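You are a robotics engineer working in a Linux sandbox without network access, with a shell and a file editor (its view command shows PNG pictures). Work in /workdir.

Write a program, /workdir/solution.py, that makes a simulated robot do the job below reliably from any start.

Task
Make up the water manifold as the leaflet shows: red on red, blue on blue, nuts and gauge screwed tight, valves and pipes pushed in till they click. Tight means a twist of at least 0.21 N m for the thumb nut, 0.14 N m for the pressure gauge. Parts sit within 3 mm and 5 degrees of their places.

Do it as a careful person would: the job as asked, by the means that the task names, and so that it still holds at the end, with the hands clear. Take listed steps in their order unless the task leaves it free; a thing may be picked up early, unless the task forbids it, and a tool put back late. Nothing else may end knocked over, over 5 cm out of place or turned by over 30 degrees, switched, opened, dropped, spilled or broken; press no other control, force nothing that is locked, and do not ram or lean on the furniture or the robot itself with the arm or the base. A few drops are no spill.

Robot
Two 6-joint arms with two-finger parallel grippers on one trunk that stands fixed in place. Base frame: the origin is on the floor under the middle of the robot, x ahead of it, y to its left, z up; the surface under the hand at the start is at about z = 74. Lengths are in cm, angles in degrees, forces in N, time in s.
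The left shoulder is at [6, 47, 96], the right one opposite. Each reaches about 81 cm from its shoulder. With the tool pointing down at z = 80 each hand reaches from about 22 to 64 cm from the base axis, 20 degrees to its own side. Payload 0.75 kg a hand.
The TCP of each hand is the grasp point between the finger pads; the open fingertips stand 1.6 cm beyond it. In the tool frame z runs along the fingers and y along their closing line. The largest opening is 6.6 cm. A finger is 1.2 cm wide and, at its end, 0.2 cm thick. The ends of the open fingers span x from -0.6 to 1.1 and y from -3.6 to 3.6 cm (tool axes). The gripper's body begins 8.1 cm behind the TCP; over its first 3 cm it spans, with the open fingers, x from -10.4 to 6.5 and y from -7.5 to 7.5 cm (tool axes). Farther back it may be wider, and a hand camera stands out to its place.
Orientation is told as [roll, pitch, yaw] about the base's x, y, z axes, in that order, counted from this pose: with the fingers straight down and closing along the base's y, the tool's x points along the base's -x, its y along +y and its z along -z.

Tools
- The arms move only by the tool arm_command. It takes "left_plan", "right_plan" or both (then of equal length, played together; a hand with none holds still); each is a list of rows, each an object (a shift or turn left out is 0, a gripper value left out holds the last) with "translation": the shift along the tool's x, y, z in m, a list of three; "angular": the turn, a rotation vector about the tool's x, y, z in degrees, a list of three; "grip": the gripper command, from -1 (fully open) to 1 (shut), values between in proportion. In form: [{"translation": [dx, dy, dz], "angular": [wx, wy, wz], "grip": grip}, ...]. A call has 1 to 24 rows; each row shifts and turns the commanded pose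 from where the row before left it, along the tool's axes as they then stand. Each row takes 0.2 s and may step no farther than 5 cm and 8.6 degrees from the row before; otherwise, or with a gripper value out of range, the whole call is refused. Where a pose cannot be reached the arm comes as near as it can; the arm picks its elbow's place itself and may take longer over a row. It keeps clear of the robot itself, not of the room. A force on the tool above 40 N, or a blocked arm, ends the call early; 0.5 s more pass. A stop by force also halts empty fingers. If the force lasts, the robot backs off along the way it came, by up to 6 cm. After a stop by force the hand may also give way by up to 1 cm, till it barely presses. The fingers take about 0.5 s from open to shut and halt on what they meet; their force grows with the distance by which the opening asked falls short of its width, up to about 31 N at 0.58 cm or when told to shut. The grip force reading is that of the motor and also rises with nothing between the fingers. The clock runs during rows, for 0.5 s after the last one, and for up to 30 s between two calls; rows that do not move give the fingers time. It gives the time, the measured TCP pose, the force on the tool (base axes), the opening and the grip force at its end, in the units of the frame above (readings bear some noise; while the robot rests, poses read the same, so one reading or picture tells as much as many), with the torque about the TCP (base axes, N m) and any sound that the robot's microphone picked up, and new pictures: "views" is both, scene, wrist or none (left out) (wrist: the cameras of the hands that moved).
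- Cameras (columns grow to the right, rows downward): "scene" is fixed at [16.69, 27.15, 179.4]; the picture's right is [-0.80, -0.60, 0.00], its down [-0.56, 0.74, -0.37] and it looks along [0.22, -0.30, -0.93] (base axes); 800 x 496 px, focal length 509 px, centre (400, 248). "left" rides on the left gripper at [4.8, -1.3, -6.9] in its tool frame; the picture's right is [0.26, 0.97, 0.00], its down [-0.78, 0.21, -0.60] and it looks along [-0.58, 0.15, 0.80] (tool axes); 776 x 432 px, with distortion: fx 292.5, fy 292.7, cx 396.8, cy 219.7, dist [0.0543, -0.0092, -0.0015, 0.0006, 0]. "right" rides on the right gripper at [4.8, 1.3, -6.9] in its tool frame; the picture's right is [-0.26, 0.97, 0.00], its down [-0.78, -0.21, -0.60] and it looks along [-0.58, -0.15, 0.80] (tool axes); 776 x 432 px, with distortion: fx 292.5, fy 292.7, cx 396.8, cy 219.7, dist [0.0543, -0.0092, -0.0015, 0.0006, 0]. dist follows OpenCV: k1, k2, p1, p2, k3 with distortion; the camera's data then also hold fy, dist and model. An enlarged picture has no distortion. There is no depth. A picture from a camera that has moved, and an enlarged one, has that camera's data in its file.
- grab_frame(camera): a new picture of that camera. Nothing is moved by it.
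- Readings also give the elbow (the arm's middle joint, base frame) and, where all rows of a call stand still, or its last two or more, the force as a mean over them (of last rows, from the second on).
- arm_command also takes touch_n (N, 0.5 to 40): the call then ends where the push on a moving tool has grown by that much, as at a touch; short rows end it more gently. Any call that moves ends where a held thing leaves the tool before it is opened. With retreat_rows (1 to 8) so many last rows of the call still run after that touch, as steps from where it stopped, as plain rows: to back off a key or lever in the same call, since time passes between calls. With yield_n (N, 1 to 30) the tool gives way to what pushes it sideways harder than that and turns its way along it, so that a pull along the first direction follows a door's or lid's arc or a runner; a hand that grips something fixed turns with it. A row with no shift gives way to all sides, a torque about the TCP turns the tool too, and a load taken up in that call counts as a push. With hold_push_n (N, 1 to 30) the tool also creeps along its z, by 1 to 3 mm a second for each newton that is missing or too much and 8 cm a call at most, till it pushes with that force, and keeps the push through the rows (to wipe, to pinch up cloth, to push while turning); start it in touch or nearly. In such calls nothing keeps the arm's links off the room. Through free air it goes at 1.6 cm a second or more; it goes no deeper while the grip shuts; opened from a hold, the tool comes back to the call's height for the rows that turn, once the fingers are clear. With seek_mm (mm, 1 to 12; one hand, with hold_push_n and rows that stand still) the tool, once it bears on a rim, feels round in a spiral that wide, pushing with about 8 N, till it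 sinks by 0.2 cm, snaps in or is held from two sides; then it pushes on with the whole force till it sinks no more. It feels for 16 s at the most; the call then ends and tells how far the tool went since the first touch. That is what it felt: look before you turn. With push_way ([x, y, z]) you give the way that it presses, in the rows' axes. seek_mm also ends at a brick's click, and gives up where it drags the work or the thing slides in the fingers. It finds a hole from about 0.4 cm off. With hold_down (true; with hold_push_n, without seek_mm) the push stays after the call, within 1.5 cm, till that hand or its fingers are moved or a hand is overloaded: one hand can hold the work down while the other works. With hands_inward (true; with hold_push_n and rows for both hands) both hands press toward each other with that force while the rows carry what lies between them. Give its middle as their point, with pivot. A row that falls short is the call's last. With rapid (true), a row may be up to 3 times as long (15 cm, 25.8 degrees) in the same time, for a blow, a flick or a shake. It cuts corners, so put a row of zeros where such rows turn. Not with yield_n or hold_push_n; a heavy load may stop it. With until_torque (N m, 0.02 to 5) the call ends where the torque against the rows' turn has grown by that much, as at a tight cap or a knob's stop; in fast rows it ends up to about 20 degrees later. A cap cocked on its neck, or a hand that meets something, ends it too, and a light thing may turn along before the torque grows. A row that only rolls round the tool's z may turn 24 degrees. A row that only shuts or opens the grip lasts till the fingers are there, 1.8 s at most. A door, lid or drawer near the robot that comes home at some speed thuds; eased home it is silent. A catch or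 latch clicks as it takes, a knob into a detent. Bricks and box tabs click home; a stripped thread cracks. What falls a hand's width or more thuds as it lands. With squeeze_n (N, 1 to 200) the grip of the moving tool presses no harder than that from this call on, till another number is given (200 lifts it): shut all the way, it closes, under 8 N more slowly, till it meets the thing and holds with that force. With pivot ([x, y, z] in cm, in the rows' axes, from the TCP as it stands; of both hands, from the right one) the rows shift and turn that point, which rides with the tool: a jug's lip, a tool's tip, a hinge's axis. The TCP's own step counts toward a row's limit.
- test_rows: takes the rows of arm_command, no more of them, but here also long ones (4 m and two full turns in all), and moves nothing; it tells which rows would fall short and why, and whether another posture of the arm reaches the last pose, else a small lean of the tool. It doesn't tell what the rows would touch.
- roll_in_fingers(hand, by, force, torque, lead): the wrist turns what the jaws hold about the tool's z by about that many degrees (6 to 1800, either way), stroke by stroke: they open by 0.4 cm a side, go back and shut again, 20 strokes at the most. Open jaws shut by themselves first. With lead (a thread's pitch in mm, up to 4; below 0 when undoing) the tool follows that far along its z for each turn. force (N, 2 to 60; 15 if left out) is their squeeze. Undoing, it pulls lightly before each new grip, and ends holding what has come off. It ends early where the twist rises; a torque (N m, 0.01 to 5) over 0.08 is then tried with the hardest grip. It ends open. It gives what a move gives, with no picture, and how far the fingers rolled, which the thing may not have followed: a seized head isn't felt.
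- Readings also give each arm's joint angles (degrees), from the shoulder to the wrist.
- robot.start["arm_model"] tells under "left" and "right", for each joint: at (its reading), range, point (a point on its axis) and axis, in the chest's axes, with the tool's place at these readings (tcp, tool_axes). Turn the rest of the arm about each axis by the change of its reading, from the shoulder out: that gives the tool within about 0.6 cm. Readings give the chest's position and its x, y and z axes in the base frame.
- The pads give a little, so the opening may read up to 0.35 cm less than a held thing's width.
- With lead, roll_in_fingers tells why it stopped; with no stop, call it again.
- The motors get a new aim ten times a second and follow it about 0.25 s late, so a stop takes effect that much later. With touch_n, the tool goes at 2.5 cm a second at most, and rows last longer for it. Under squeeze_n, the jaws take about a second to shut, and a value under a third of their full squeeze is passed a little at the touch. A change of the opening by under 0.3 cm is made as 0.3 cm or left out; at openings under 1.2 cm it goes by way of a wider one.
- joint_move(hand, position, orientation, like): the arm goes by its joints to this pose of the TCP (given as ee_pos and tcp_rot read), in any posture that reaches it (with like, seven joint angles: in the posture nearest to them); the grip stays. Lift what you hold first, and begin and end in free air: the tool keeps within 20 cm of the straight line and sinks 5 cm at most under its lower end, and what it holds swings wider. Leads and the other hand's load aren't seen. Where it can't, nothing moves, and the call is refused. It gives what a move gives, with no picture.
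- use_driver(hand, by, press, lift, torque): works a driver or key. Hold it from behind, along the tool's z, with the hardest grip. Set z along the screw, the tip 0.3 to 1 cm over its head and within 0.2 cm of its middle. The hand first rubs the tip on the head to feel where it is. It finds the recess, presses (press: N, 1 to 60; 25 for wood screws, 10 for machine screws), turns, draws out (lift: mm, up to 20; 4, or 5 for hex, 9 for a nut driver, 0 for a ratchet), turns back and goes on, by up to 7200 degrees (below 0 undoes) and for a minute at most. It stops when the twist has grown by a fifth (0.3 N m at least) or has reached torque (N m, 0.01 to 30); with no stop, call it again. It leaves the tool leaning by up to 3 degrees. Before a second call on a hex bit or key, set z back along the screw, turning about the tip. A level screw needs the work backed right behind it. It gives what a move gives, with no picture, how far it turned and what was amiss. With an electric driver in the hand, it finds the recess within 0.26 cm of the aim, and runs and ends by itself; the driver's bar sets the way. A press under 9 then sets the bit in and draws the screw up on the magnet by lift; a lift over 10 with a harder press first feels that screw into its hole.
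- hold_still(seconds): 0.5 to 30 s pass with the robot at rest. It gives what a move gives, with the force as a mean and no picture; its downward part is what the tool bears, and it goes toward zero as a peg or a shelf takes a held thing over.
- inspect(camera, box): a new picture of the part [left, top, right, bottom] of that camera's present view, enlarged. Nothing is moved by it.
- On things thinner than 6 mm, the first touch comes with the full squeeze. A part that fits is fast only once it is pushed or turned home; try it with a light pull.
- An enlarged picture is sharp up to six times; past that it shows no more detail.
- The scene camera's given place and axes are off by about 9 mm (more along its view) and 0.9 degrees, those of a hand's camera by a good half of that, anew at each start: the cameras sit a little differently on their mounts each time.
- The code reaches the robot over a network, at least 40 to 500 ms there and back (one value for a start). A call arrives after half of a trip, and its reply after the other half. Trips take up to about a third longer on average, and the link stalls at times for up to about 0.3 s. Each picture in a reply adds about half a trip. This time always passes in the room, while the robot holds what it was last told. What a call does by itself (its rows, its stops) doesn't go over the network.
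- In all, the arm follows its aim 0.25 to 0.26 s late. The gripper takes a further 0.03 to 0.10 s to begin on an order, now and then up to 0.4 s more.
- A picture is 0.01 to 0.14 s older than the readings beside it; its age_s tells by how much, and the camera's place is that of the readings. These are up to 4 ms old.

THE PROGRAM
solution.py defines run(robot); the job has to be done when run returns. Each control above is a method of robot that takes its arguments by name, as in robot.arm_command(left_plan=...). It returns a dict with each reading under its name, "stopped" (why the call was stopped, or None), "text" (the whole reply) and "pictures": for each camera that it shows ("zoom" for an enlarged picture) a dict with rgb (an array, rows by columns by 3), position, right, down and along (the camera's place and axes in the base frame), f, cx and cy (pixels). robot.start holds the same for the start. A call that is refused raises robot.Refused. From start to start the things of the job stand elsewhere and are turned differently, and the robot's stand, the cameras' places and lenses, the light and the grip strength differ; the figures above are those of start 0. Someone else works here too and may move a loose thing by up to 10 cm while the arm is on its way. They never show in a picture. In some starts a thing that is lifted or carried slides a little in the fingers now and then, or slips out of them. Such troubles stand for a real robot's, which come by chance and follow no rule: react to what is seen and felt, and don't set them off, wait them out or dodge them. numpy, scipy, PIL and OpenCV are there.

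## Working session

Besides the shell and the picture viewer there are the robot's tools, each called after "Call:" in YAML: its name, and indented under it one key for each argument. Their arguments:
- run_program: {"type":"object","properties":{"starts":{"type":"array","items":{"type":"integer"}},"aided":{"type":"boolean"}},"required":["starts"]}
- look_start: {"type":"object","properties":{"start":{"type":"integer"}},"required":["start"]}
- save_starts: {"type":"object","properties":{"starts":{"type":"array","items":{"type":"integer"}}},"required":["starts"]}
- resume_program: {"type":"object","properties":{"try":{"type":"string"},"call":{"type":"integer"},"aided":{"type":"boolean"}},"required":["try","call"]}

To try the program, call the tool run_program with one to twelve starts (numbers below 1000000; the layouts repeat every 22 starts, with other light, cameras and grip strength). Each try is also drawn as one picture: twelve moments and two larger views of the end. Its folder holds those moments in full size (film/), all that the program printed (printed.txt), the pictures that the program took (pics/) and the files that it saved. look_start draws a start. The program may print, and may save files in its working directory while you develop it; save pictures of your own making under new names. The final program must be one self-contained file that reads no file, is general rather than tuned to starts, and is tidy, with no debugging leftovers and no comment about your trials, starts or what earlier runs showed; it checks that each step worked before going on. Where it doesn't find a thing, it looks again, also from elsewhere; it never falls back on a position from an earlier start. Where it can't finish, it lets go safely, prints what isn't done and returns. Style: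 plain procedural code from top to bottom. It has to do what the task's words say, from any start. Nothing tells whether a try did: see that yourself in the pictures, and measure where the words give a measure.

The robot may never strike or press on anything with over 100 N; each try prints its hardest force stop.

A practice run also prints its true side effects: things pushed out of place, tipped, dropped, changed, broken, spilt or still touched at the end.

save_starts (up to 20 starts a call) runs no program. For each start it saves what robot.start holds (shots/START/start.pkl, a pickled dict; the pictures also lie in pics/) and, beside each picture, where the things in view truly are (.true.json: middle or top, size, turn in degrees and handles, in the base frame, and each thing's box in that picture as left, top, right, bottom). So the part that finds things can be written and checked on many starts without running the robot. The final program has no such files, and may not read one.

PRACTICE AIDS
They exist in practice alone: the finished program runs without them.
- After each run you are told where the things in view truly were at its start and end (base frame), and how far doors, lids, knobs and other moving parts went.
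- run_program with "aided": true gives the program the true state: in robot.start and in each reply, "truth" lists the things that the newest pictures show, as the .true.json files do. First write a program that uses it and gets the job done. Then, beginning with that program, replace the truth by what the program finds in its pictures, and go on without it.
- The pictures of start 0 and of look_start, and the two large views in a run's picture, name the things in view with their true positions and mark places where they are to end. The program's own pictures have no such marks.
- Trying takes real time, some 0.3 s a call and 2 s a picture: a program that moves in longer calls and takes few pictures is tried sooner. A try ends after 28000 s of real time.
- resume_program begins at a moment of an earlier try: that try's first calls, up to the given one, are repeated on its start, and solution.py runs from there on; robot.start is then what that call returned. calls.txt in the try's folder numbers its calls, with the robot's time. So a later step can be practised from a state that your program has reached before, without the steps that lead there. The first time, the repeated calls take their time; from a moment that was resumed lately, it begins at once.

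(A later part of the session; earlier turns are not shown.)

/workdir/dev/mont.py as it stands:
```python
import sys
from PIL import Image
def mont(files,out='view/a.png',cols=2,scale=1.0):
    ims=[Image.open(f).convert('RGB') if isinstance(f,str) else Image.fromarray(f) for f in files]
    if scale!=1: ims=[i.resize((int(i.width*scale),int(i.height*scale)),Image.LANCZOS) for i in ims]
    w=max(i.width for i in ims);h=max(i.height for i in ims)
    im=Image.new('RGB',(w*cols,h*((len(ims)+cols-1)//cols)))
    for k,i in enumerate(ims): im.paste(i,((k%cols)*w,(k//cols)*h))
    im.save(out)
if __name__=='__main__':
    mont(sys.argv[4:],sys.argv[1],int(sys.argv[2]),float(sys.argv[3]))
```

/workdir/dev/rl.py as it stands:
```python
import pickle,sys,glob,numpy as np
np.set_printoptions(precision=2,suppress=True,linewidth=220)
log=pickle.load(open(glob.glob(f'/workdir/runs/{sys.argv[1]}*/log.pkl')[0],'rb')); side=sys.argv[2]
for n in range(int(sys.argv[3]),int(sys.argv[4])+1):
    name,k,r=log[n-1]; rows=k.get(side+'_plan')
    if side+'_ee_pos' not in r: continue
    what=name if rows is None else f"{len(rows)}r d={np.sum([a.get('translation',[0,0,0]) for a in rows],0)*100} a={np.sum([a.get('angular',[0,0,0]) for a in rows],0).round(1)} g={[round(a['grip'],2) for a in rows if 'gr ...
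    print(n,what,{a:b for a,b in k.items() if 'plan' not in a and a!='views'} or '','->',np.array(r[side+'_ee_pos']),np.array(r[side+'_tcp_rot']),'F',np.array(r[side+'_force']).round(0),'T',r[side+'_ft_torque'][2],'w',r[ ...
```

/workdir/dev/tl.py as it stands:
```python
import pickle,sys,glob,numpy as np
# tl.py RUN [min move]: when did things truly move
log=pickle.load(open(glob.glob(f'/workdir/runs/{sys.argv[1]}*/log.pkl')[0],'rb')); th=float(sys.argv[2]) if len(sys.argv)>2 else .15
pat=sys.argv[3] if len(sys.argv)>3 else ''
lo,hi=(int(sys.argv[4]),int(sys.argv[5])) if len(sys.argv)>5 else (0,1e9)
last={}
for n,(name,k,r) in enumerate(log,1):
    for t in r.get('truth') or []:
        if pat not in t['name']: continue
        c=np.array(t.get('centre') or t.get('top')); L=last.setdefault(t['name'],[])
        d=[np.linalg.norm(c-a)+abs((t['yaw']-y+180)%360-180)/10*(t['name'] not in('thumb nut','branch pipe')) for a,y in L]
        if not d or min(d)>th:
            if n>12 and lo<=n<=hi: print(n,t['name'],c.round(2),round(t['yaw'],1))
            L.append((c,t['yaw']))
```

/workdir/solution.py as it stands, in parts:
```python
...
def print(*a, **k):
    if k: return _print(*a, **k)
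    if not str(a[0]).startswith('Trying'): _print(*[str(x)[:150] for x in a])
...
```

```bash
cd /workdir && grep -v '  lag\|check \|trial ' runs/022_start26/debug.txt | awk -F'[# ]' '($2>=335 && $2<=375) || ($2>=498 && $2<=530)' | grep -v ' look ' | cut -c1-140 | head -90; python3 dev/rl.py 022_start26 left 343 356 -j| cut -c1-250;  python3 dev/tl.py 022_start26 0.15 'backboard' 300 700
```

```text
#335 683s   focus board 586 0.93 [ 0.02 -0.01 -0.    0.   -0.    0.12]
#335 683s   focus nut 77 1.00 [ 0.08 -0.04  0.25  0.    0.    0.  ]
#335 683s == rested nut [ 0.03  0.08  0.82 -0.   -0.   -0.  ]
#335 683s == route nut left 0.57 [33.87  4.22 82.12] lean 0.00
#341 706s   focus board 516 0.83 [ 0.16  0.15  0.    0.    0.   -0.21]
#341 706s   focus nut 84 0.99 [-0.05  0.12  0.19  0.   -0.    0.  ]
#342 708s   settle 0.44 [-0.17  0.08 -0.96  1.35  0.41 -0.07]
#343 709s   settle 0.12 [-0.03  0.   -0.29  0.02 -0.02 -0.05]
#345 713s   focus board 496 0.78 [-0.01 -0.02  0.    0.    0.    0.03]
#345 713s   focus nut 101 1.00 [-0.    0.03  0.05 -0.   -0.   -0.  ]
#346 715s   settle 0.05 [-0.    0.05 -0.04 -0.04  0.05  0.05]
#347 716s gripped 3.08 [ 0.06  0.08 -0.13  0.16 -0.06  0.05]
#350 722s   focus board 788 0.83 [-0.03  0.1   0.    0.   -0.    0.07]
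#350 722s   focus nut 107 0.93 [ 0.01 -0.06 -0.07  0.01  0.04 -0.  ]
#351 724s   settle 0.07 [ 0.05 -0.04 -0.05  0.03  0.15  0.2 ]
#351 724s centred, left 0.99
#352 727s == arm_command stopped: stopped in row 7 (left hand): the held thing left the tool; the commanded pose is now the measured one hea
#352 727s stroke 0 0.49 1.67 [0.04, -0.02, -0.04]
#354 730s   focus board 481 0.00 [ 0.01 -0.22  0.   -0.   -0.   -0.13]
#354 730s   focus nut 70 0.00 [-0.03 -0.22 -0.11 -0.   -0.   -0.13]
#355 732s   focus board 510 0.90 [ 1.04 -0.66  0.   -0.   -0.    3.6 ]
#355 732s   focus nut 65 0.98 [-0.05  0.05 -0.01  0.12  0.33 -0.  ]
#356 734s   settle 0.25 [-0.19 -0.11 -0.3   0.32  0.39  0.03]
#357 736s   settle 0.17 [ 0.06 -0.12 -0.23 -0.18 -0.05  0.03]
#358 737s   settle 0.04 [-0.02 -0.03  0.02 -0.28 -0.08  0.02]
#358 737s centred, left 0.90
#362 742s twist 0.01 -69.59 0.68 2.93
#365 746s twist -0.02 -66.80 0.39 2.93
#368 750s twist 0.04 -64.90 0.99 2.93
#371 754s twist -0.03 -61.95 0.54 2.89
#374 758s twist 0.04 -59.67 0.76 2.89
#498 920s == survey; lost []
#498 920s == route nut left 2.21 [35.62  3.85 82.26] lean 0.13
#502 939s   focus board 479 0.83 [-0.01 -0.01  0.    0.    0.   -0.11]
#502 939s   focus nut 82 1.00 [-0.01  0.03  0.08  0.   -0.   -0.  ]
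#503 941s   settle 0.89 [-0.7  -0.55  0.01  0.2  -0.18 -0.29]
#504 943s   settle 0.35 [-0.25 -0.24 -0.03 -0.02  0.12  0.2 ]
#505 944s   settle 0.16 [-0.08 -0.13  0.11  0.08 -0.17  0.1 ]
#506 946s   settle 0.15 [-0.07 -0.13  0.12 -0.02 -0.07  0.1 ]
#507 947s   focus board 502 0.84 [-0.01  0.02  0.   -0.    0.    0.04]
#507 947s   focus nut 82 0.98 [ 0.03  0.02  0.08  0.   -0.   -0.  ]
#508 949s   settle 0.20 [-0.03 -0.19  0.13 -0.15 -0.09  0.08]
#509 950s   settle 0.19 [-0.04 -0.18  0.12 -0.15 -0.09  0.08]
#510 951s   settle 0.05 [-0.01 -0.03 -0.08 -0.06  0.11  0.08]
#512 954s   focus board 488 0.80 [ 0.01 -0.01  0.    0.    0.    0.02]
#512 954s   focus nut 98 0.99 [-0.   -0.   -0.11 -0.   -0.    0.  ]
#513 956s   settle 0.17 [-0.16  0.   -0.1   0.27  0.11  0.19]
#514 958s   settle 0.16 [-0.05 -0.15  0.11 -0.13 -0.09  0.1 ]
#515 959s   settle 0.15 [-0.03 -0.14  0.1  -0.24  0.01  0.09]
#516 961s   settle 0.15 [-0.03 -0.14  0.1  -0.24  0.01  0.09]
#517 962s gripped 2.93 [-0.02 -0.12  0.08 -0.14  0.01  0.09]
#520 967s   focus board 797 0.84 [ 0.01  0.08  0.   -0.    0.   -0.06]
#520 967s   focus nut 109 0.93 [ 0.02 -0.06  0.04  0.02 -0.   -0.  ]
#521 969s   settle 0.08 [ 0.01 -0.08  0.01 -0.02  0.14  0.19]
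#521 969s centred, left 0.95
#522 974s stroke 0 0.46 2.93 [0.02, -0.2, 0.02]
#524 987s == arm_command stopped: stopped in row 14 (left hand): the held thing left the tool; the commanded pose is now the measured one he
#524 987s stroke 1 0.55 0.00 [-0.03, 0.09, 0.01]
#526 991s   focus board 517 0.00 [ 0.19 -0.31 -0.    0.   -0.    0.41]
#526 991s   focus nut 70 0.00 [ 0.28 -0.31  0.11 -0.   -0.    0.41]
#527 993s   focus board 460 0.40 [-1.39 -1.06  0.    0.   -0.   -0.41]
#527 993s   focus nut 59 0.10 [-1.41 -1.   -0.09  0.01 -0.01 -0.41]
#527 993s == SETBACK the nut is not where it was
343 2r d=[-0.12  0.17 -1.05] a=[-0.5 -1.2 -0.2] g=[]  -> [33.99  2.66 87.19] [  2.6  -1.1 -93.9] F [ 10. -18.  -2.] T 0.04 w 4.52 J [ 58.3  37.5   0.   70.   -1.6  70.1 -35.1]
344 5r d=[ 0.45 -0.36  4.59] a=[1.2 1.9 0. ] g=[]  -> [34.03  2.71 84.87] [  2.6  -1.3 -93.9] F [ 1. -2.  5.] T 0.04 w 4.52 J [ 58.2  39.    0.   71.9  -1.5  66.5 -35.1]
345 1r d=[0. 0. 0.] a=[-0. -0.  0.] g=[]  -> [34.03  2.71 84.87] [  2.6  -1.3 -93.9] F [ 1. -3.  6.] T 0.04 w 4.52 J [ 58.2  39.    0.   71.9  -1.5  66.5 -35.1]
346 2r d=[-0.03  0.03  0.29] a=[-0.1  0.   0.1] g=[]  -> [34.    2.75 84.49] [  2.5  -1.2 -93.9] F [-1.  1.  4.] T 0.04 w 4.52 J [ 58.2  39.3   0.   72.1  -1.5  66.2 -35.1]
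347 1r d=[-0.  0.  0.] a=[-0.  0.  0.] g=[1.0] {'squeeze_n': 200} -> [34.06  2.78 84.4 ] [  2.6  -1.  -93.9] F [-1. -1.  4.] T -0.03 w 3.08 J [ 58.2  39.4   0.   72.1  -1.7  66.2 -35.1]
348 1r d=[-0.  0.  0.] a=[-0.  0.  0.] g=[-0.36]  -> [34.06  2.78 84.4 ] [  2.6  -1.  -93.9] F [-1.  0.  3.] T 0.03 w 4.48 J [ 58.2  39.4   0.   72.1  -1.7  66.2 -35.1]
349 9r d=[0 0 0] a=[   0.    0. -180.] g=[-0.36]  -> [34.04  2.89 84.22] [-2.5  0.6 85.9] F [-4.  9.  2.] T -0.05 w 4.48 J [ 58.2  39.6   0.   72.2  -1.8  66.2 144.8]
350 1r d=[0. 0. 0.] a=[-0. -0. -0.] g=[]  -> [34.04  2.88 84.22] [-2.5  0.6 86.1] F [-1.  0.  3.] T 0.0 w 4.48 J [ 58.2  39.6   0.   72.2  -1.8  66.2 145. ]
351 2r d=[ 0.5  -0.13  0.24] a=[-0.   0.6 -0. ] g=[]  -> [34.08  2.51 83.95] [-2.3  1.1 86.3] F [-6. 11.  2.] T -0.01 w 4.48 J [ 58.2  40.3   0.   71.5  -1.3  65.9 145. ]
352 14r d=[0 0 0] a=[  0.    0.  290.1] g=[1] {'until_torque': 0.12, 'squeeze_n': 7} -> [33.86  2.52 83.82] [  0.   -2.1 -22.6] F [-2.  4. -1.] T -0.04 w 1.67 J [58.4 40.6  0.  71.2 -1.3 66.6 36.2]
353 3r d=[0 0 0] a=[  0.    0.  -36.2] g=[-0.36]  -> [33.92  2.42 83.87] [-1.6 -1.6 13.7] F [ 4. -5.  1.] T 0.04 w 4.48 J [58.3 40.6  0.  71.1 -1.1 66.3 72.4]
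354 1r d=[0. 0. 0.] a=[ 0. -0. -0.] g=[]  -> [33.92  2.42 83.87] [-1.6 -1.6 13.9] F [ 2. -1.  1.] T -0.01 w 4.48 J [58.3 40.6  0.  71.1 -1.1 66.3 72.6]
355 1r d=[0. 0. 0.] a=[ 0. -0. -0.] g=[]  -> [33.92  2.42 83.87] [-1.6 -1.6 13.9] F [ 2. -1.  0.] T -0.05 w 4.48 J [58.3 40.6  0.  71.1 -1.1 66.3 72.6]
356 3r d=[-1.89 -0.75  0.85] a=[-0.4 -0.4 -0.2] g=[]  -> [35.65  1.85 83.68] [-1.6 -1.9 14. ] F [-10.  15.  -0.] T 0.02 w 4.48 J [57.2 43.5  0.  66.  -1.4 68.3 71.6]
352 manifold backboard [36.8 15.6 78.3] 87.0
524 manifold backboard [35.6 15.3 78.3] 83.0
525 manifold backboard [35.1 13.  78.3] 86.0
```

```bash
cd /workdir && grep -l 'roll_in_fingers\|seek_mm' runs/*/calls.txt runs/*/solution.py; grep -h 'roll_in_fingers\|seek_mm' runs/*/calls.txt | cut -c1-250 | head -30; r=runs/022_start26; python3 dev/mont.py view/a.png 2 1 $r/v0345.jpg $r/v0350.jpg $r/v0354.jpg $r/v0520.jpg
```

```text
runs/013_start0/calls.txt
runs/013_start0/solution.py
196 445.0 s roll_in_fingers
198 465.8 s roll_in_fingers
201 507.6 s roll_in_fingers
```

View /workdir/view/a.png

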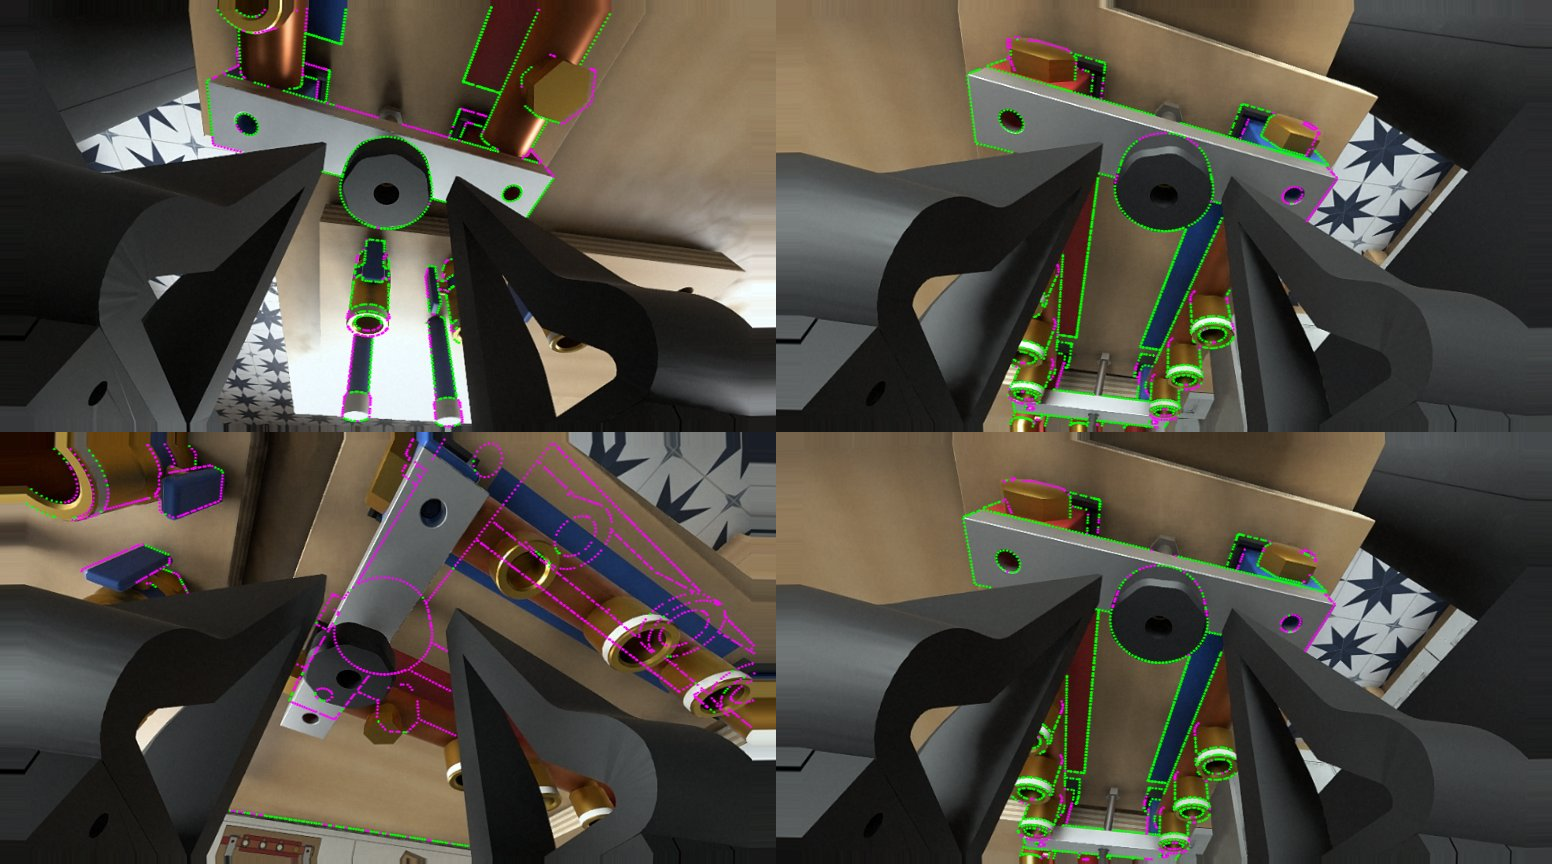

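```bash
cd /workdir && grep -n 'roll_in_fingers' -B3 -A3 runs/013_start0/solution.py | cut -c1-200 | head -40; python3 - <<'E'
import pickle
log=pickle.load(open('runs/013_start0/log.pkl','rb'))
for n,(a,k,r) in enumerate(log,1):
    if a=='roll_in_fingers': print(n,k,r['time_s']-log[n-2][2]['time_s'],{x:y for x,y in r.items() if not any(s in x for s in('truth','text','joint','elbow','chest'))})
E
for s in 25 26 28 30 32; do echo "== $s"; grep 'stroke\|centred\|SETBACK\|twist' runs/022_start$s/debug.txt | awk '{ if ($3=="stroke") printf "s%s:%s/%s ", $4,$5,$6; else if ($3=="centred,") printf "[%s] ", $5; else if ($3=="twist") printf "%s,", $4; else printf "\n" }' | grep . | cut -c1-900; done
```

```text
1480-            check_load(job, arm, look_at(job, arm, board)); show('entered'); save_state(job)
1481-            wiggle(job, arm, place, spin, place.depth - 0.8); check_load(job, arm, look_at(job, arm, board)); show('wiggled'); save_state(job)
1482-            for i in range(3):
1483:                r = robot.roll_in_fingers(hand=arm.name, by=1440, force=15, torque=0.3, lead=1.25); show('rolled', r)
1484-                if i == 0: print(r['text'])
1485-                forget_command(arm); arm.held = None; look_at(job, arm, board); arm.held = part
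1486-    finally:
== 25
[0.94] s0:0.70/2.93 s1:0.69/2.93 s2:0.68/2.92 [0.64] s3:0.19/3.13 s4:0.50/3.02 s5:0.66/2.93 [0.33] s6:0.31/2.93 s7:0.23/2.70 [0.10] 0.29,0.26,0.30,0.33,0.33,0.36,
== 26
[0.99] s0:0.49/1.67 [0.90] 0.01,-0.02,0.04,-0.03,0.04,-0.01,0.01,0.02,0.01,0.02,0.04,0.03,0.07,0.01,0.05,0.02,0.05,0.07,0.09,0.01,0.06,0.04,0.07,0.08,0.07,0.06,0.10,0.07,0.08,0.06,0.07,0.04,0.04,0.03,-0.00,0.04,0.01,0.02,0.04,0.02,
[0.95] s0:0.46/2.93 s1:0.55/0.00 
[0.59] s0:0.31/2.93 s1:0.16/3.12 s2:0.07/3.04 [0.33] s3:0.21/2.93 s4:0.37/2.93 s5:0.36/2.93 [0.17] 0.19,0.19,0.28,0.24,0.31,0.30,0.32,0.28,0.29,0.34,0.32,0.34,0.42,[0.99] s0:0.50/2.93 s1:0.47/3.12 s2:0.44/3.08 [0.68] s3:0.40/2.93 s4:0.40/3.12 s5:0.34/3.04 [0.39] s6:0.33/2.93 s7:0.31/2.93 [0.23] 0.17,0.34,0.30,0.21,0.26,0.26,0.20,0.37,
== 28
[0.85] s0:0.76/3.02 s1:0.73/2.93 s2:0.76/2.91 [0.62] s3:-0.04/3.10 s4:-0.17/3.10 s5:-0.26/2.93 [0.34] s6:-0.33/2.94 s7:-0.40/2.74 
[0.11] s0:0.05/2.53 [0.12] 0.38,[0.96] s0:0.66/2.93 s1:0.62/2.62 [0.78] 0.02,0.02,0.03,0.04,0.03,0.03,0.02,0.03,0.02,0.05,0.04,0.08,0.07,0.04,0.06,0.05,0.06,0.05,0.03,0.03,0.03,0.01,0.03,0.07,0.06,0.05,0.05,0.04,0.04,0.05,0.07,0.04,0.04,0.05,0.06,0.05,0.08,0.07,0.07,0.07,
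[0.77] s0:0.44/2.93 s1:0.37/3.14 s2:0.39/2.93 [0.50] s3:0.35/2.94 s4:0.40/2.93 [0.32] 0.01,0.05,0.02,0.07,0.02,0.03,0.02,0.04,0.08,0.11,0.10,0.07,0.10,0.08,0.08,0.11,0.08,0.07,0.07,0.07,0.06,0.09,0.09,0.08,0.07,0.04,0.08,0.09,0.04,0.09,0.07,0.09,0.08,0.09,0.07,0.11,0.09,-0.04,0.08,0.04,
[0.34] s0:0.18/3.06 s1:0.18/2.96 [0.19] 0.26,0.23,0.25,0.31,0.24,0.32,0.37,
== 30
[0.87] s0:0.48/2.94 s1:0.46/2.94 s2:0.48/3.13 [0.60] s3:0.47/3.04 s4:0.49/2.94 s5:0.48/3.13 [0.29] s6:0.45/3.04 s7:0.50/2.96 [0.19] 0.30,0.30,0.35,0.33,0.32,0.36,0.33,0.37,[0.87] s0:0.56/3.11 s1:0.51/2.92 s2:0.43/2.94 [0.61] s3:0.37/2.92 s4:0.38/2.92 s5:0.37/2.94 [0.32] s6:0.34/3.15 s7:0.42/2.77 [0.14] 0.26,0.09,0.12,0.09,0.07,0.08,0.23,0.20,0.29,0.28,0.33,0.36,
[0.73] s0:0.55/4.89 s1:0.52/4.89 s2:0.51/4.89 [0.45] s3:0.04/4.89 s4:-0.02/4.91 s5:-0.03/4.94 [0.21] 0.29,
== 32
[0.87] s0:0.69/3.06 s1:0.72/2.92 s2:0.73/3.13 [0.61] s3:0.29/3.06 s4:0.14/2.92 s5:0.06/3.09 [0.32] s6:-0.00/3.09 s7:-0.05/3.03 [0.16] 0.15,0.14,0.21,0.22,0.20,0.16,0.13,0.07,0.01,0.05,0.17,0.11,0.27,0.21,0.18,0.29,0.36,0.37,[0.94] s0:0.75/3.16 s1:0.70/2.92 s2:0.73/2.92 [0.65] s3:0.72/2.92 s4:0.66/3.13 s5:0.64/3.03 [0.34] s6:-0.11/2.92 s7:-0.12/2.99 [0.18] 0.01,0.23,0.24,0.27,0.30,0.26,0.30,0.31,0.30,0.32,0.32,0.30,0.33,0.36,Traceback (most recent call last):
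  File "<stdin>", line 2, in <module>
FileNotFoundError: [Errno 2] No such file or directory: 'runs/013_start0/log.pkl'
```

```bash
cd /workdir && grep -n 'rolled' -A3 runs/013_start0/printed.txt | cut -c1-700 | head -30; grep -n 'roll' runs/013_start0/printed.txt | cut -c1-400 | tail; ls runs/013_start0 runs/014_start0 | head -60 | tr '\n' ' '
```

```text
3:#196 445s {'stopped': None, 'time_s': 445.0, 'fingers rolled': 113.0, 'strokes': 5} [-0.3, 0.6, 3.2] [0.34, 0.18, 0.04] 6.55 [-46.26  37.45  84.21   3.13  56.75 174.42]
4:#196 445s rolled [   0.01    0.41   -2.41    5.11    1.1  -132.07]
5-time_s: 445.0
6-left_ee_pos: [40.63, 12.15, 80.47]
7-left_tcp_rot: [-2.5, 1.8, 137.6]
--
26:fingers rolled: 113.0
27-strokes: 5
28-#198 466s roll_in_fingers stopped: the grip shut on nothing heard: None
29:#198 466s {'stopped': 'the grip shut on nothing', 'time_s': 465.8, 'fingers rolled': 0.0, 'strokes': 0} [1.0, -1.3, 2.6] [0.17, 0.04, -0.19] 2.92 [-46.75  37.48  83.74   3.33  57.32 103.61]
30:#198 466s rolled [  0.25   0.4   -2.24   3.15   1.08 -61.66]
31-#201 508s roll_in_fingers stopped: the force on the tool changed by as much as was asked; the commanded pose is now the measured one heard: None
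32:#201 508s {'stopped': 'the force on the tool changed by as much as was asked; the commanded pose is now the measured one', 'time_s': 507.6, 'fingers rolled': 26.0, 'strokes': 1} [-2.5, 3.3, -2.5] [-0.31, -0.19, 0.03] 6.60 [-47.    38.03  82.9    3.92  59.52 105.76]
33:#201 508s rolled [ -0.22   0.55  -2.4    1.51   2.08 -70.95]
3:#196 445s {'stopped': None, 'time_s': 445.0, 'fingers rolled': 113.0, 'strokes': 5} [-0.3, 0.6, 3.2] [0.34, 0.18, 0.04] 6.55 [-46.26  37.45  84.21   3.13  56.75 174.42]
4:#196 445s rolled [   0.01    0.41   -2.41    5.11    1.1  -132.07]
26:fingers rolled: 113.0
28:#198 466s roll_in_fingers stopped: the grip shut on nothing heard: None
29:#198 466s {'stopped': 'the grip shut on nothing', 'time_s': 465.8, 'fingers rolled': 0.0, 'strokes': 0} [1.0, -1.3, 2.6] [0.17, 0.04, -0.19] 2.92 [-46.75  37.48  83.74   3.33  57.32 103.61]
30:#198 466s rolled [  0.25   0.4   -2.24   3.15   1.08 -61.66]
31:#201 508s roll_in_fingers stopped: the force on the tool changed by as much as was asked; the commanded pose is now the measured one heard: None
32:#201 508s {'stopped': 'the force on the tool changed by as much as was asked; the commanded pose is now the measured one', 'time_s': 507.6, 'fingers rolled': 26.0, 'strokes': 1} [-2.5, 3.3, -2.5] [-0.31, -0.19, 0.03] 6.60 [-47.    38.03  82.9    3.92  59.52 105.76]
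33:#201 508s rolled [ -0.22   0.55  -2.4    1.51   2.08 -70.95]
runs/013_start0: calls.txt debug.txt film film.png pics printed.txt solution.py state_193.pkl state_195.pkl v0173.jpg v0176.jpg v0179.jpg v0185.jpg v0187.jpg v0189.jpg v0191.jpg v0193.jpg v0195.jpg v0197.jpg v0199.jpg v0200.jpg v0202.jpg v0203.jpg z.pkl  runs/014_start0: calls.txt debug.txt film film.png pics printed.txt solution.py z.pkl 
```

```bash
cd /workdir && python3 dev/rl.py 022_start28 right 440 463 -j | cut -c1-230; python3 dev/rl.py 022_start30 left 340 392 | grep -v hold_still | cut -c1-170 | head -30
```

```text
440 14r d=[0 0 0] a=[   0.     0.  -289.3] g=[-0.36]  -> [42.92 -6.74 84.23] [  -1.4   -2.4 -170.5] F [-1. -1. -2.] T -0.01 w 4.51 J [  46.6   47.2    0.    58.     2.6   75.9 -143.7]
441 14r d=[0 0 0] a=[  0.    0.  288.6] g=[1] {'until_torque': 0.12, 'squeeze_n': 7} -> [42.84 -6.54 84.2 ] [ -2.6   0.8 -98.1] F [ 2.  2. -1.] T 0.06 w 2.93 J [ 46.7  47.2   0.   58.1   2.7  75.6 144.1]
442 14r d=[0 0 0] a=[   0.     0.  -289.1] g=[-0.36]  -> [42.93 -6.67 84.18] [  -1.5   -2.3 -170.1] F [ 6.  7. -1.] T 0.05 w 4.53 J [  46.6   47.2    0.    58.1    2.6   75.7 -144. ]
443 14r d=[0 0 0] a=[  0.   0. 289.] g=[1] {'until_torque': 0.12, 'squeeze_n': 7} -> [42.86 -6.51 84.23] [ -2.6   0.9 -97.9] F [11. 13. -1.] T 0.06 w 2.91 J [ 46.7  47.2   0.   58.    2.7  75.6 143.9]
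444 14r d=[0 0 0] a=[   0.     0.  -288.9] g=[-0.36]  -> [42.97 -6.66 84.3 ] [  -1.5   -2.3 -170.1] F [ 2.  2. -2.] T -0.02 w 4.51 J [  46.6   47.2    0.    57.8    2.7   75.9 -144. ]
445 1r d=[0. 0. 0.] a=[-0. -0. -0.] g=[]  -> [42.97 -6.66 84.3 ] [  -1.6   -2.3 -169.5] F [ 1.  1. -1.] T -0.03 w 4.51 J [  46.6   47.2    0.    57.8    2.7   75.9 -144.7]
446 2r d=[-0.28  0.2   1.82] a=[-1.  -1.3  0.3] g=[]  -> [42.96 -6.7  83.83] [  -1.4   -2.5 -169.5] F [-5. -6.  4.] T 0.04 w 4.51 J [  46.5   47.6    0.    57.9    2.6   75.7 -144.7]
447 14r d=[0 0 0] a=[  0.    0.  289.7] g=[1] {'until_torque': 0.12, 'squeeze_n': 7} -> [42.85 -6.67 83.43] [ -2.9   0.4 -98.5] F [-1. -1. -0.] T 0.03 w 3.1 J [ 46.6  47.9   0.   58.2   2.7  75.2 144.3]
448 14r d=[0 0 0] a=[   0.     0.  -289.4] g=[-0.36]  -> [42.83 -6.76 83.49] [  -1.1   -2.8 -170.6] F [-1. -1.  2.] T 0.03 w 4.51 J [  46.6   47.9    0.    58.1    2.6   75.5 -143.5]
449 14r d=[0 0 0] a=[  0.    0.  288.5] g=[1] {'until_torque': 0.12, 'squeeze_n': 7} -> [42.83 -6.71 83.3 ] [ -2.9   0.3 -97.8] F [-9. -9.  1.] T 0.07 w 3.1 J [ 46.6  48.    0.   58.3   2.7  75.2 143.7]
450 14r d=[0 0 0] a=[   0.     0.  -288.7] g=[-0.36]  -> [42.7  -6.86 83.21] [  -1.    -3.2 -170.4] F [-13. -14.  -1.] T -0.02 w 4.51 J [  46.6   48.     0.    58.4    2.7   75.5 -143.8]
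451 14r d=[0 0 0] a=[  0.    0.  288.8] g=[1] {'until_torque': 0.12, 'squeeze_n': 7} -> [42.72 -6.89 83.22] [ -3.3  -0.2 -97.6] F [-12. -13.   1.] T 0.05 w 2.93 J [ 46.6  48.1   0.   58.3   2.7  75.7 143.4]
452 14r d=[0 0 0] a=[   0.     0.  -288.5] g=[-0.36]  -> [42.78 -6.8  83.2 ] [  -1.    -3.  -170.7] F [3. 4. 2.] T 0.08 w 4.53 J [  46.6   48.1    0.    58.3    2.6   75.3 -143.4]
453 1r d=[0. 0. 0.] a=[-0.  0. -0.] g=[]  -> [42.79 -6.79 83.2 ] [  -1.    -2.9 -170.3] F [4. 4. 2.] T 0.01 w 4.53 J [  46.6   48.1    0.    58.3    2.6   75.3 -143.8]
454 2r d=[ 0.1  -0.22 -1.8 ] a=[1.2 1.7 0.4] g=[]  -> [42.76 -6.82 83.07] [  -1.    -3.  -170.3] F [10. 10. -6.] T -0.03 w 4.53 J [  46.6   48.1    0.    58.5    2.6   75.2 -143.8]
455 2r d=[ 0.08 -0.11 -0.85] a=[ 0.5  0.7 -0. ] g=[]  -> [42.88 -6.74 84.15] [  -1.6   -2.  -170.3] F [16. 17. -4.] T 0.0 w 4.53 J [  46.6   46.7    0.    59.     2.5   74.9 -143.8]
456 2r d=[-0.56  0.52  3.14] a=[-1.9 -2.7  0.1] g=[]  -> [42.6  -6.85 83.57] [  -1.3   -2.4 -170.3] F [2. 1. 5.] T 0.05 w 4.53 J [  46.8   46.9    0.    59.8    2.5   74.4 -143.7]
457 2r d=[ 0.16  0.13 -0.02] a=[-0.  -0.1  0.1] g=[]  -> [42.56 -6.9  83.36] [  -1.1   -2.6 -170.3] F [-6. -6.  2.] T -0.03 w 4.53 J [  46.8   47.1    0.    59.8    2.5   74.4 -143.7]
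458 14r d=[0 0 0] a=[  0.    0.  288.7] g=[1] {'until_torque': 0.12, 'squeeze_n': 7} -> [42.72 -6.8  83.15] [ -3.    0.2 -98.3] F [-11. -10.   1.] T 0.04 w 2.94 J [ 46.7  47.8   0.   59.    2.7  74.8 144.2]
459 14r d=[0 0 0] a=[   0.     0.  -289.2] g=[-0.36]  -> [42.77 -6.96 83.05] [  -1.    -2.8 -170.5] F [0. 1. 3.] T 0.03 w 4.53 J [  46.5   47.8    0.    59.1    2.6   74.7 -143.7]
460 14r d=[0 0 0] a=[  0.    0.  288.7] g=[1] {'until_torque': 0.12, 'squeeze_n': 7} -> [43.81 -8.14 83.06] [ -2.1   1.5 -39.5] F [ 8.  9. -1.] T -0.09 w 2.74 J [45.3 48.   0.  58.8  1.4 75.5 84.3]
461 8r d=[0 0 0] a=[   0.     0.  -156.9] g=[-0.36]  -> [43.89 -8.12 83.12] [  2.5  -0.2 102.4] F [8. 7. 1.] T 0.07 w 4.53 J [ 45.2  47.9   0.   58.8   1.5  75.3 -57.6]
462 1r d=[0. 0. 0.] a=[ 0.  0. -0.] g=[]  -> [43.87 -8.1  83.12] [  2.5  -0.2 102.3] F [3. 2. 1.] T 0.07 w 4.53 J [ 45.2  47.9   0.   58.8   1.5  75.3 -57.5]
463 1r d=[0. 0. 0.] a=[ 0.  0. -0.] g=[]  -> [43.87 -8.1  83.12] [  2.5  -0.2 102.3] F [4. 2. 1.] T 0.06 w 4.53 J [ 45.2  47.9   0.   58.8   1.5  75.3 -57.5]
340 14r d=[0 0 0] a=[   0.    0. -289.] g=[-0.36]  -> [38.56 16.54 83.64] [ 0.4 -4.6 98.1] F [ 2. -3. -7.] T -0.02 w 4.51
341 14r d=[0 0 0] a=[  0.    0.  288.7] g=[1] {'until_torque': 0.12, 'squeeze_n': 7} -> [38.37 16.48 83.61] [ -4.6  -1.9 170.2] F [ 1. -4.  0.] T 0.02 w 2.94
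342 14r d=[0 0 0] a=[   0.     0.  -288.9] g=[-0.36]  -> [38.46 16.52 83.59] [ 0.4 -4.8 98.2] F [ 1. -2. -5.] T -0.04 w 4.54
343 1r d=[0. 0. 0.] a=[-0.  0. -0.] g=[]  -> [38.46 16.52 83.59] [ 0.4 -4.8 98.6] F [ 0. -0. -6.] T -0.08 w 4.54
344 14r d=[0 0 0] a=[  0.    0.  289.3] g=[1] {'until_torque': 0.12, 'squeeze_n': 7} -> [38.43 16.48 83.57] [ -4.3  -1.9 170.1] F [ 6. -6.  0.] T 0.01 w 3.15
345 14r d=[0 0 0] a=[   0.     0.  -289.3] g=[-0.36]  -> [38.6  16.5  83.59] [ 0.1 -4.5 98.3] F [ 11. -11.  -4.] T 0.01 w 4.54
346 14r d=[0 0 0] a=[  0.   0. 289.] g=[1] {'until_torque': 0.12, 'squeeze_n': 7} -> [39.07 17.11 83.66] [  -4.2    2.8 -143. ] F [5. 1. 2.] T -0.05 w 2.77
347 9r d=[0 0 0] a=[   0.     0.  -169.9] g=[-0.36]  -> [38.69 16.67 83.65] [ 4.4 -1.4 27. ] F [-2.  3.  0.] T 0.01 w 4.54
348 1r d=[-0.  0.  0.] a=[ 0. -0.  0.] g=[]  -> [38.69 16.67 83.65] [ 4.4 -1.5 27.5] F [-3.  4.  0.] T -0.03 w 4.54
349 2r d=[ 1.2  -0.14  0.5 ] a=[ 0.2  1.  -0.5] g=[]  -> [38.01 15.97 83.49] [ 3.8 -0.9 28.1] F [-0.  1.  2.] T -0.11 w 4.54
350 2r d=[-0.58  0.46  0.59] a=[-1.  -0.2  0.2] g=[]  -> [37.98 16.42 83.18] [ 4.3 -0.7 28.2] F [ 2. -3.  4.] T 0.04 w 4.54
351 2r d=[-0.4  -0.5  -0.99] a=[ 1.2 -0.7  0.2] g=[]  -> [38.33 16.45 83.46] [ 4.3 -1.2 27.7] F [-9.  8. -2.] T 0.06 w 4.54
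352 1r d=[0. 0. 0.] a=[-0. -0.  0.] g=[1.0] {'squeeze_n': 200} -> [38.33 16.49 83.46] [ 4.3 -1.2 27.7] F [-2.  2.  1.] T 0.04 w 3.07
353 1r d=[0 0 0] a=[0.  0.  2.5] g=[]  -> [38.33 16.49 83.46] [ 4.4 -1.1 26.4] F [-2.  1.  1.] T 0.31 w 3.07
356 1r d=[0 0 0] a=[0.  0.  1.3] g=[]  -> [38.32 16.48 83.46] [ 4.4 -1.  24.9] F [-4.  2.  0.] T 0.15 w 3.04
359 1r d=[0 0 0] a=[0.  0.  2.2] g=[]  -> [38.29 16.46 83.46] [ 4.4 -0.7 22.3] F [-4.  2.  1.] T 0.07 w 3.0
362 1r d=[0 0 0] a=[0.  0.  2.1] g=[]  -> [38.23 16.46 83.46] [ 4.5 -0.5 20.3] F [-3.  2.  2.] T 0.09 w 2.96
365 1r d=[0 0 0] a=[0.  0.  2.2] g=[]  -> [38.19 16.45 83.46] [ 4.6 -0.3 18.1] F [-9.  6.  1.] T 0.05 w 2.94
368 1r d=[0 0 0] a=[0.  0.  2.4] g=[]  -> [38.18 16.42 83.45] [ 4.6  0.  16. ] F [-7.  5.  1.] T 0.1 w 2.9
371 1r d=[0 0 0] a=[0.  0.  2.3] g=[]  -> [38.19 16.44 83.45] [ 4.6  0.1 13.9] F [-5.  3.  3.] T 0.27 w 2.88
374 1r d=[0 0 0] a=[0.  0.  1.5] g=[]  -> [38.21 16.45 83.45] [ 4.5  0.2 12.5] F [-6.  4.  2.] T 0.3 w 2.88
377 1r d=[0 0 0] a=[0.  0.  1.6] g=[]  -> [38.23 16.45 83.46] [ 4.5  0.3 11. ] F [-6.  4.  0.] T 0.39 w 2.86
380 1r d=[0 0 0] a=[0.  0.  1.2] g=[]  -> [38.25 16.45 83.46] [4.5 0.4 9.9] F [-6.  4. -1.] T 0.31 w 2.86
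383 1r d=[0 0 0] a=[0.  0.  1.2] g=[]  -> [38.25 16.46 83.46] [4.4 0.5 8.9] F [-2. -1. -1.] T 0.38 w 2.86
386 1r d=[0 0 0] a=[0.  0.  1.2] g=[]  -> [38.26 16.46 83.46] [4.4 0.5 8. ] F [-2.  2.  1.] T 0.41 w 2.86
389 1r d=[0 0 0] a=[ 0.   0.  -2.6] g=[]  -> [38.27 16.46 83.46] [4.6 0.4 7.7] F [-6.  7.  0.] T -0.2 w 2.86
390 1r d=[0. 0. 0.] a=[0. 0. 0.] g=[-0.36]  -> [38.27 16.46 83.46] [4.6 0.3 8.4] F [-4.  4.  0.] T -0.03 w 4.45
391 5r d=[ 0.14  0.17 -3.87] a=[ 0.4 -0.4 -0.2] g=[]  -> [38.17 16.65 86.01] [5.4 0.7 9.1] F [-0.  1. -8.] T -0.03 w 4.45
392 1r d=[0. 0. 0.] a=[-0. -0. -0.] g=[]  -> [38.17 16.65 86.01] [5.4 0.7 9.1] F [ 0.  1. -7.] T -0.02 w 4.45
```

```bash
cd /workdir && python3 dev/tl.py 022_start25 0.3 '' 264 800 | grep -v 'header\|backboard' | awk '$1<440 || $1>560' | head -60; grep -v '  lag\|check \|trial \|settle' runs/022_start25/debug.txt | awk -F'[# ]' '($2>=410 && $2<=430) || ($2>=567 && $2<=577)' | cut -c1-140 | head -50; ls runs/022_start25/v041* runs/022_start25/v057*
```

```text
390 clamp bar [ 52.6 -14.6  78.6] -4.0
392 clamp bar [ 43.5 -10.1  93.9] 111.0
393 clamp bar [38.8  1.2 93.5] -88.0
394 clamp bar [38.6  1.2 86. ] -88.0
396 clamp bar [38.9  1.  84.7] -88.0
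399 clamp bar [38.9  0.9 83.6] -88.0
400 clamp bar [38.9  1.  84.1] -88.0
406 clamp bar [38.9  1.1 82.6] -88.0
407 clamp bar [39.   1.2 80.8] -89.0
431 clamp bar [53.  45.2 78. ] -5.0
433 clamp bar [38.4 26.7 86.4] 92.0
435 clamp bar [38.2 26.7 84.9] 92.0
438 clamp bar [38.2 26.7 83.9] 92.0
667 thumb nut [59.4 47.  78.4] -95.0
668 thumb nut [59.6 47.  79. ] -95.0
670 thumb nut [39.  27.  87.9] -175.0
672 thumb nut [38.4 27.  85.4] -175.0
676 thumb nut [38.1 26.9 84.3] -175.0
680 thumb nut [38.1 26.6 83.9] -176.0
681 thumb nut [38.4 26.6 83.8] -176.0
698 thumb nut [38.1 26.8 84.6] -176.0
708 thumb nut [38.2 26.7 87.6] -176.0
710 thumb nut [38.5 56.1 79.6] 150.0
711 thumb nut [39.1 56.6 78.6] 150.0
712 thumb nut [39.1 56.4 77.4] 150.0
744 thumb nut [39.1 56.4 79.1] 150.0
746 thumb nut [38.5 26.8 87.4] 180.0
748 thumb nut [38.2 26.7 85. ] 179.0
753 thumb nut [38.3 26.3 83.9] 178.0
755 thumb nut [38.3 27.  84.8] 178.0
757 thumb nut [38.3 26.5 84.2] 179.0
763 thumb nut [37.9 25.9 83.7] 179.0
764 thumb nut [37.3 22.9 76.8] -142.0
#410 681s look 1050 0.87 [-0.   -0.04  0.01 -0.   -0.11  0.02]
#410 681s   focus board 759 0.89 [ 0.02  0.08  0.   -0.    0.   -0.  ]
#410 681s   focus bar 210 0.95 [ 0.13  0.08  0.2   0.03 -0.37 -0.21]
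#410 681s == put bar False [ 0.07 -0.13  0.2  -0.37 -0.01 -0.21]
#410 681s == route bar left 3.33 [51.56 43.3  76.4 ] lean 10.00
#416 701s look 965 0.42 [0. 0. 0. 0. 0. 0.]
#416 701s   focus bar 216 0.00 [-0.04 -0.2   0.    0.   -0.   -0.49]
#417 702s look 1001 0.48 [ 0.02  0.08  0.09  0.1  -0.14 -0.06]
#417 702s   focus bar 245 1.00 [ 0.1   1.44  0.    0.    0.   -0.53]
#420 705s look 903 0.59 [ 0.01  0.09  0.07 -0.08 -0.08  0.06]
#420 705s   focus bar 195 1.00 [-0.02  0.1  -0.   -0.   -0.    0.05]
#421 707s == route bar left 5.30 [51.64 44.83 76.4 ] lean 0.00
#425 716s look 822 0.51 [ 0.02  0.09 -0.05 -0.04  0.13  0.16]
#425 716s   focus bar 210 1.00 [0.   0.14 0.   0.   0.   0.09]
#428 720s look 496 0.67 [-0.01  0.02  0.1   0.09  0.16  0.14]
#428 720s   focus bar 222 1.00 [-0.01 -0.02  0.    0.    0.    0.16]
#430 722s gripped 2.32 [ 0.01  0.03 -0.12 -0.    0.1   0.04]
#567 994s look 984 0.91 [ 0.04  0.04 -0.02  0.05  0.07  0.1 ]
#567 994s   focus board 639 0.92 [-0.03  0.04  0.    0.    0.    0.04]
#567 994s   focus nut 62 0.97 [-0.    0.01  0.13  0.    0.01 -0.  ]
#567 994s == put nut True [-0.   -0.    0.13 -0.01 -0.01  0.  ]
#567 994s == route nut left 16.20 [59.04 47.02 77.36] lean 24.32
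#571 1003s look 177 0.81 [0.01 0.07 0.08 0.14 0.05 0.01]
#571 1003s   focus nut 82 0.62 [-0.53  0.04 -0.03  2.48 -1.41  2.89]
#576 1009s look 86 0.34 [0. 0. 0. 0. 0. 0.]
#576 1009s   focus nut 79 0.00 [ 0.03 -0.19 -0.01 -0.07  0.26 -0.08]
#577 1010s look 79 0.32 [0. 0. 0. 0. 0. 0.]
#577 1010s   focus nut 79 0.00 [-1.34 -0.43  0.02  0.91 -2.98  0.36]
#577 1010s == SETBACK the nut is not where it was
runs/022_start25/v0410.jpg
runs/022_start25/v0416.jpg
runs/022_start25/v0417.jpg
runs/022_start25/v0571.jpg
runs/022_start25/v0576.jpg
runs/022_start25/v0577.jpg
```

```bash
cd /workdir && r=runs/022_start25; python3 dev/mont.py view/a.png 2 1 $r/v0417.jpg $r/v0571.jpg $r/v0576.jpg $r/v0669.jpg 2>/dev/null || ls $r/v06[5-7]*; grep 'trial nut\|check nut' $r/debug.txt | cut -c1-150 | head -20; grep 'trial \|check ' $r/debug.txt | awk -F'[# ]' '$2==320' | cut -c1-120 | head -40
```

```text
#12 6s check nut 5.65 8.32 0.95
#12 6s check nut 6.37 8.84 0.94
#320 529s check nut -6.05 8.24 0.05
#320 529s check nut 6.02 8.84 0.92
#320 529s trial nut True None 5.78 8.08 1.00 [59.04 47.02 77.36] [-0.07  0.81  0.59]
#592 1021s trial nut True None 5.96 8.08 1.00 [59.14 47.06 77.37] [-0.06  0.81  0.58]
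#620 1055s trial nut True None 6.04 8.12 1.00 [59.14 47.06 77.37] [-0.05  0.81  0.59]
#649 1089s trial nut True None 6.04 8.16 0.99 [59.11 47.1  77.37] [-0.14  0.8   0.58]
#728 1215s check nut 2.37 6.36 0.35
#782 1287s trial nut True None 5.01 7.72 0.89 [36.38 22.55 77.55] [-0.  0. -1.]
#792 1287s check nut 5.08 7.72 0.90
#802 1287s check nut 5.11 7.72 0.92
#812 1287s check nut 5.06 7.68 0.92
#320 529s check gauge 17.88 23.68 1.00
#320 529s check board 274.45 243.07 0.65
#320 529s check red header 62.62 87.71 0.45
#320 529s check leaflet 593.45 1215.36 1.00
#320 529s check bar -0.01 37.37 0.42
#320 529s check nut -6.05 8.24 0.05
#320 529s check red valve -10.95 7.96 0.05
#320 529s check red pipe -5.77 4.24 0.16
#320 529s check red valve -11.31 8.56 0.05
#320 529s check red pipe -7.02 4.88 0.09
#320 529s check red valve -12.24 9.16 0.05
#320 529s check red pipe -8.27 5.36 0.09
#320 529s check blue header 84.41 103.91 0.82
#320 529s check bar 12.02 38.75 0.57
#320 529s check nut 6.02 8.84 0.92
#320 529s check blue valve 5.89 11.88 0.91
#320 529s check blue pipe 7.10 7.88 1.00
#320 529s check blue valve 5.68 12.12 0.94
#320 529s check blue pipe 7.26 8.08 0.98
#320 529s check blue valve 4.40 12.60 0.89
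#320 529s check blue pipe 7.76 8.44 0.98
#320 529s trial nut True None 5.78 8.08 1.00 [59.04 47.02 77.36] [-0.07  0.81  0.59]
#320 529s trial red valve True None 5.71 9.28 0.90 [44.5  40.06 76.4 ] [-0. -0.  1.]
#320 529s trial red valve True None 5.39 8.08 0.87 [31.82 40.95 76.4 ] [-0. -0.  1.]
#320 529s trial red valve True None 4.84 8.64 0.85 [38.17 40.5  76.4 ] [-0. -0.  1.]
#320 529s trial red pipe True None 5.05 6.32 0.75 [45.04 46.95 76.4 ] [-0.  0.  1.]
#320 529s trial red pipe True None 3.83 4.92 0.80 [32.29 47.83 76.4 ] [-0.  0.  1.]
#320 529s trial red pipe True None 4.61 5.48 0.79 [38.68 47.38 76.4 ] [-0.  0.  1.]
```

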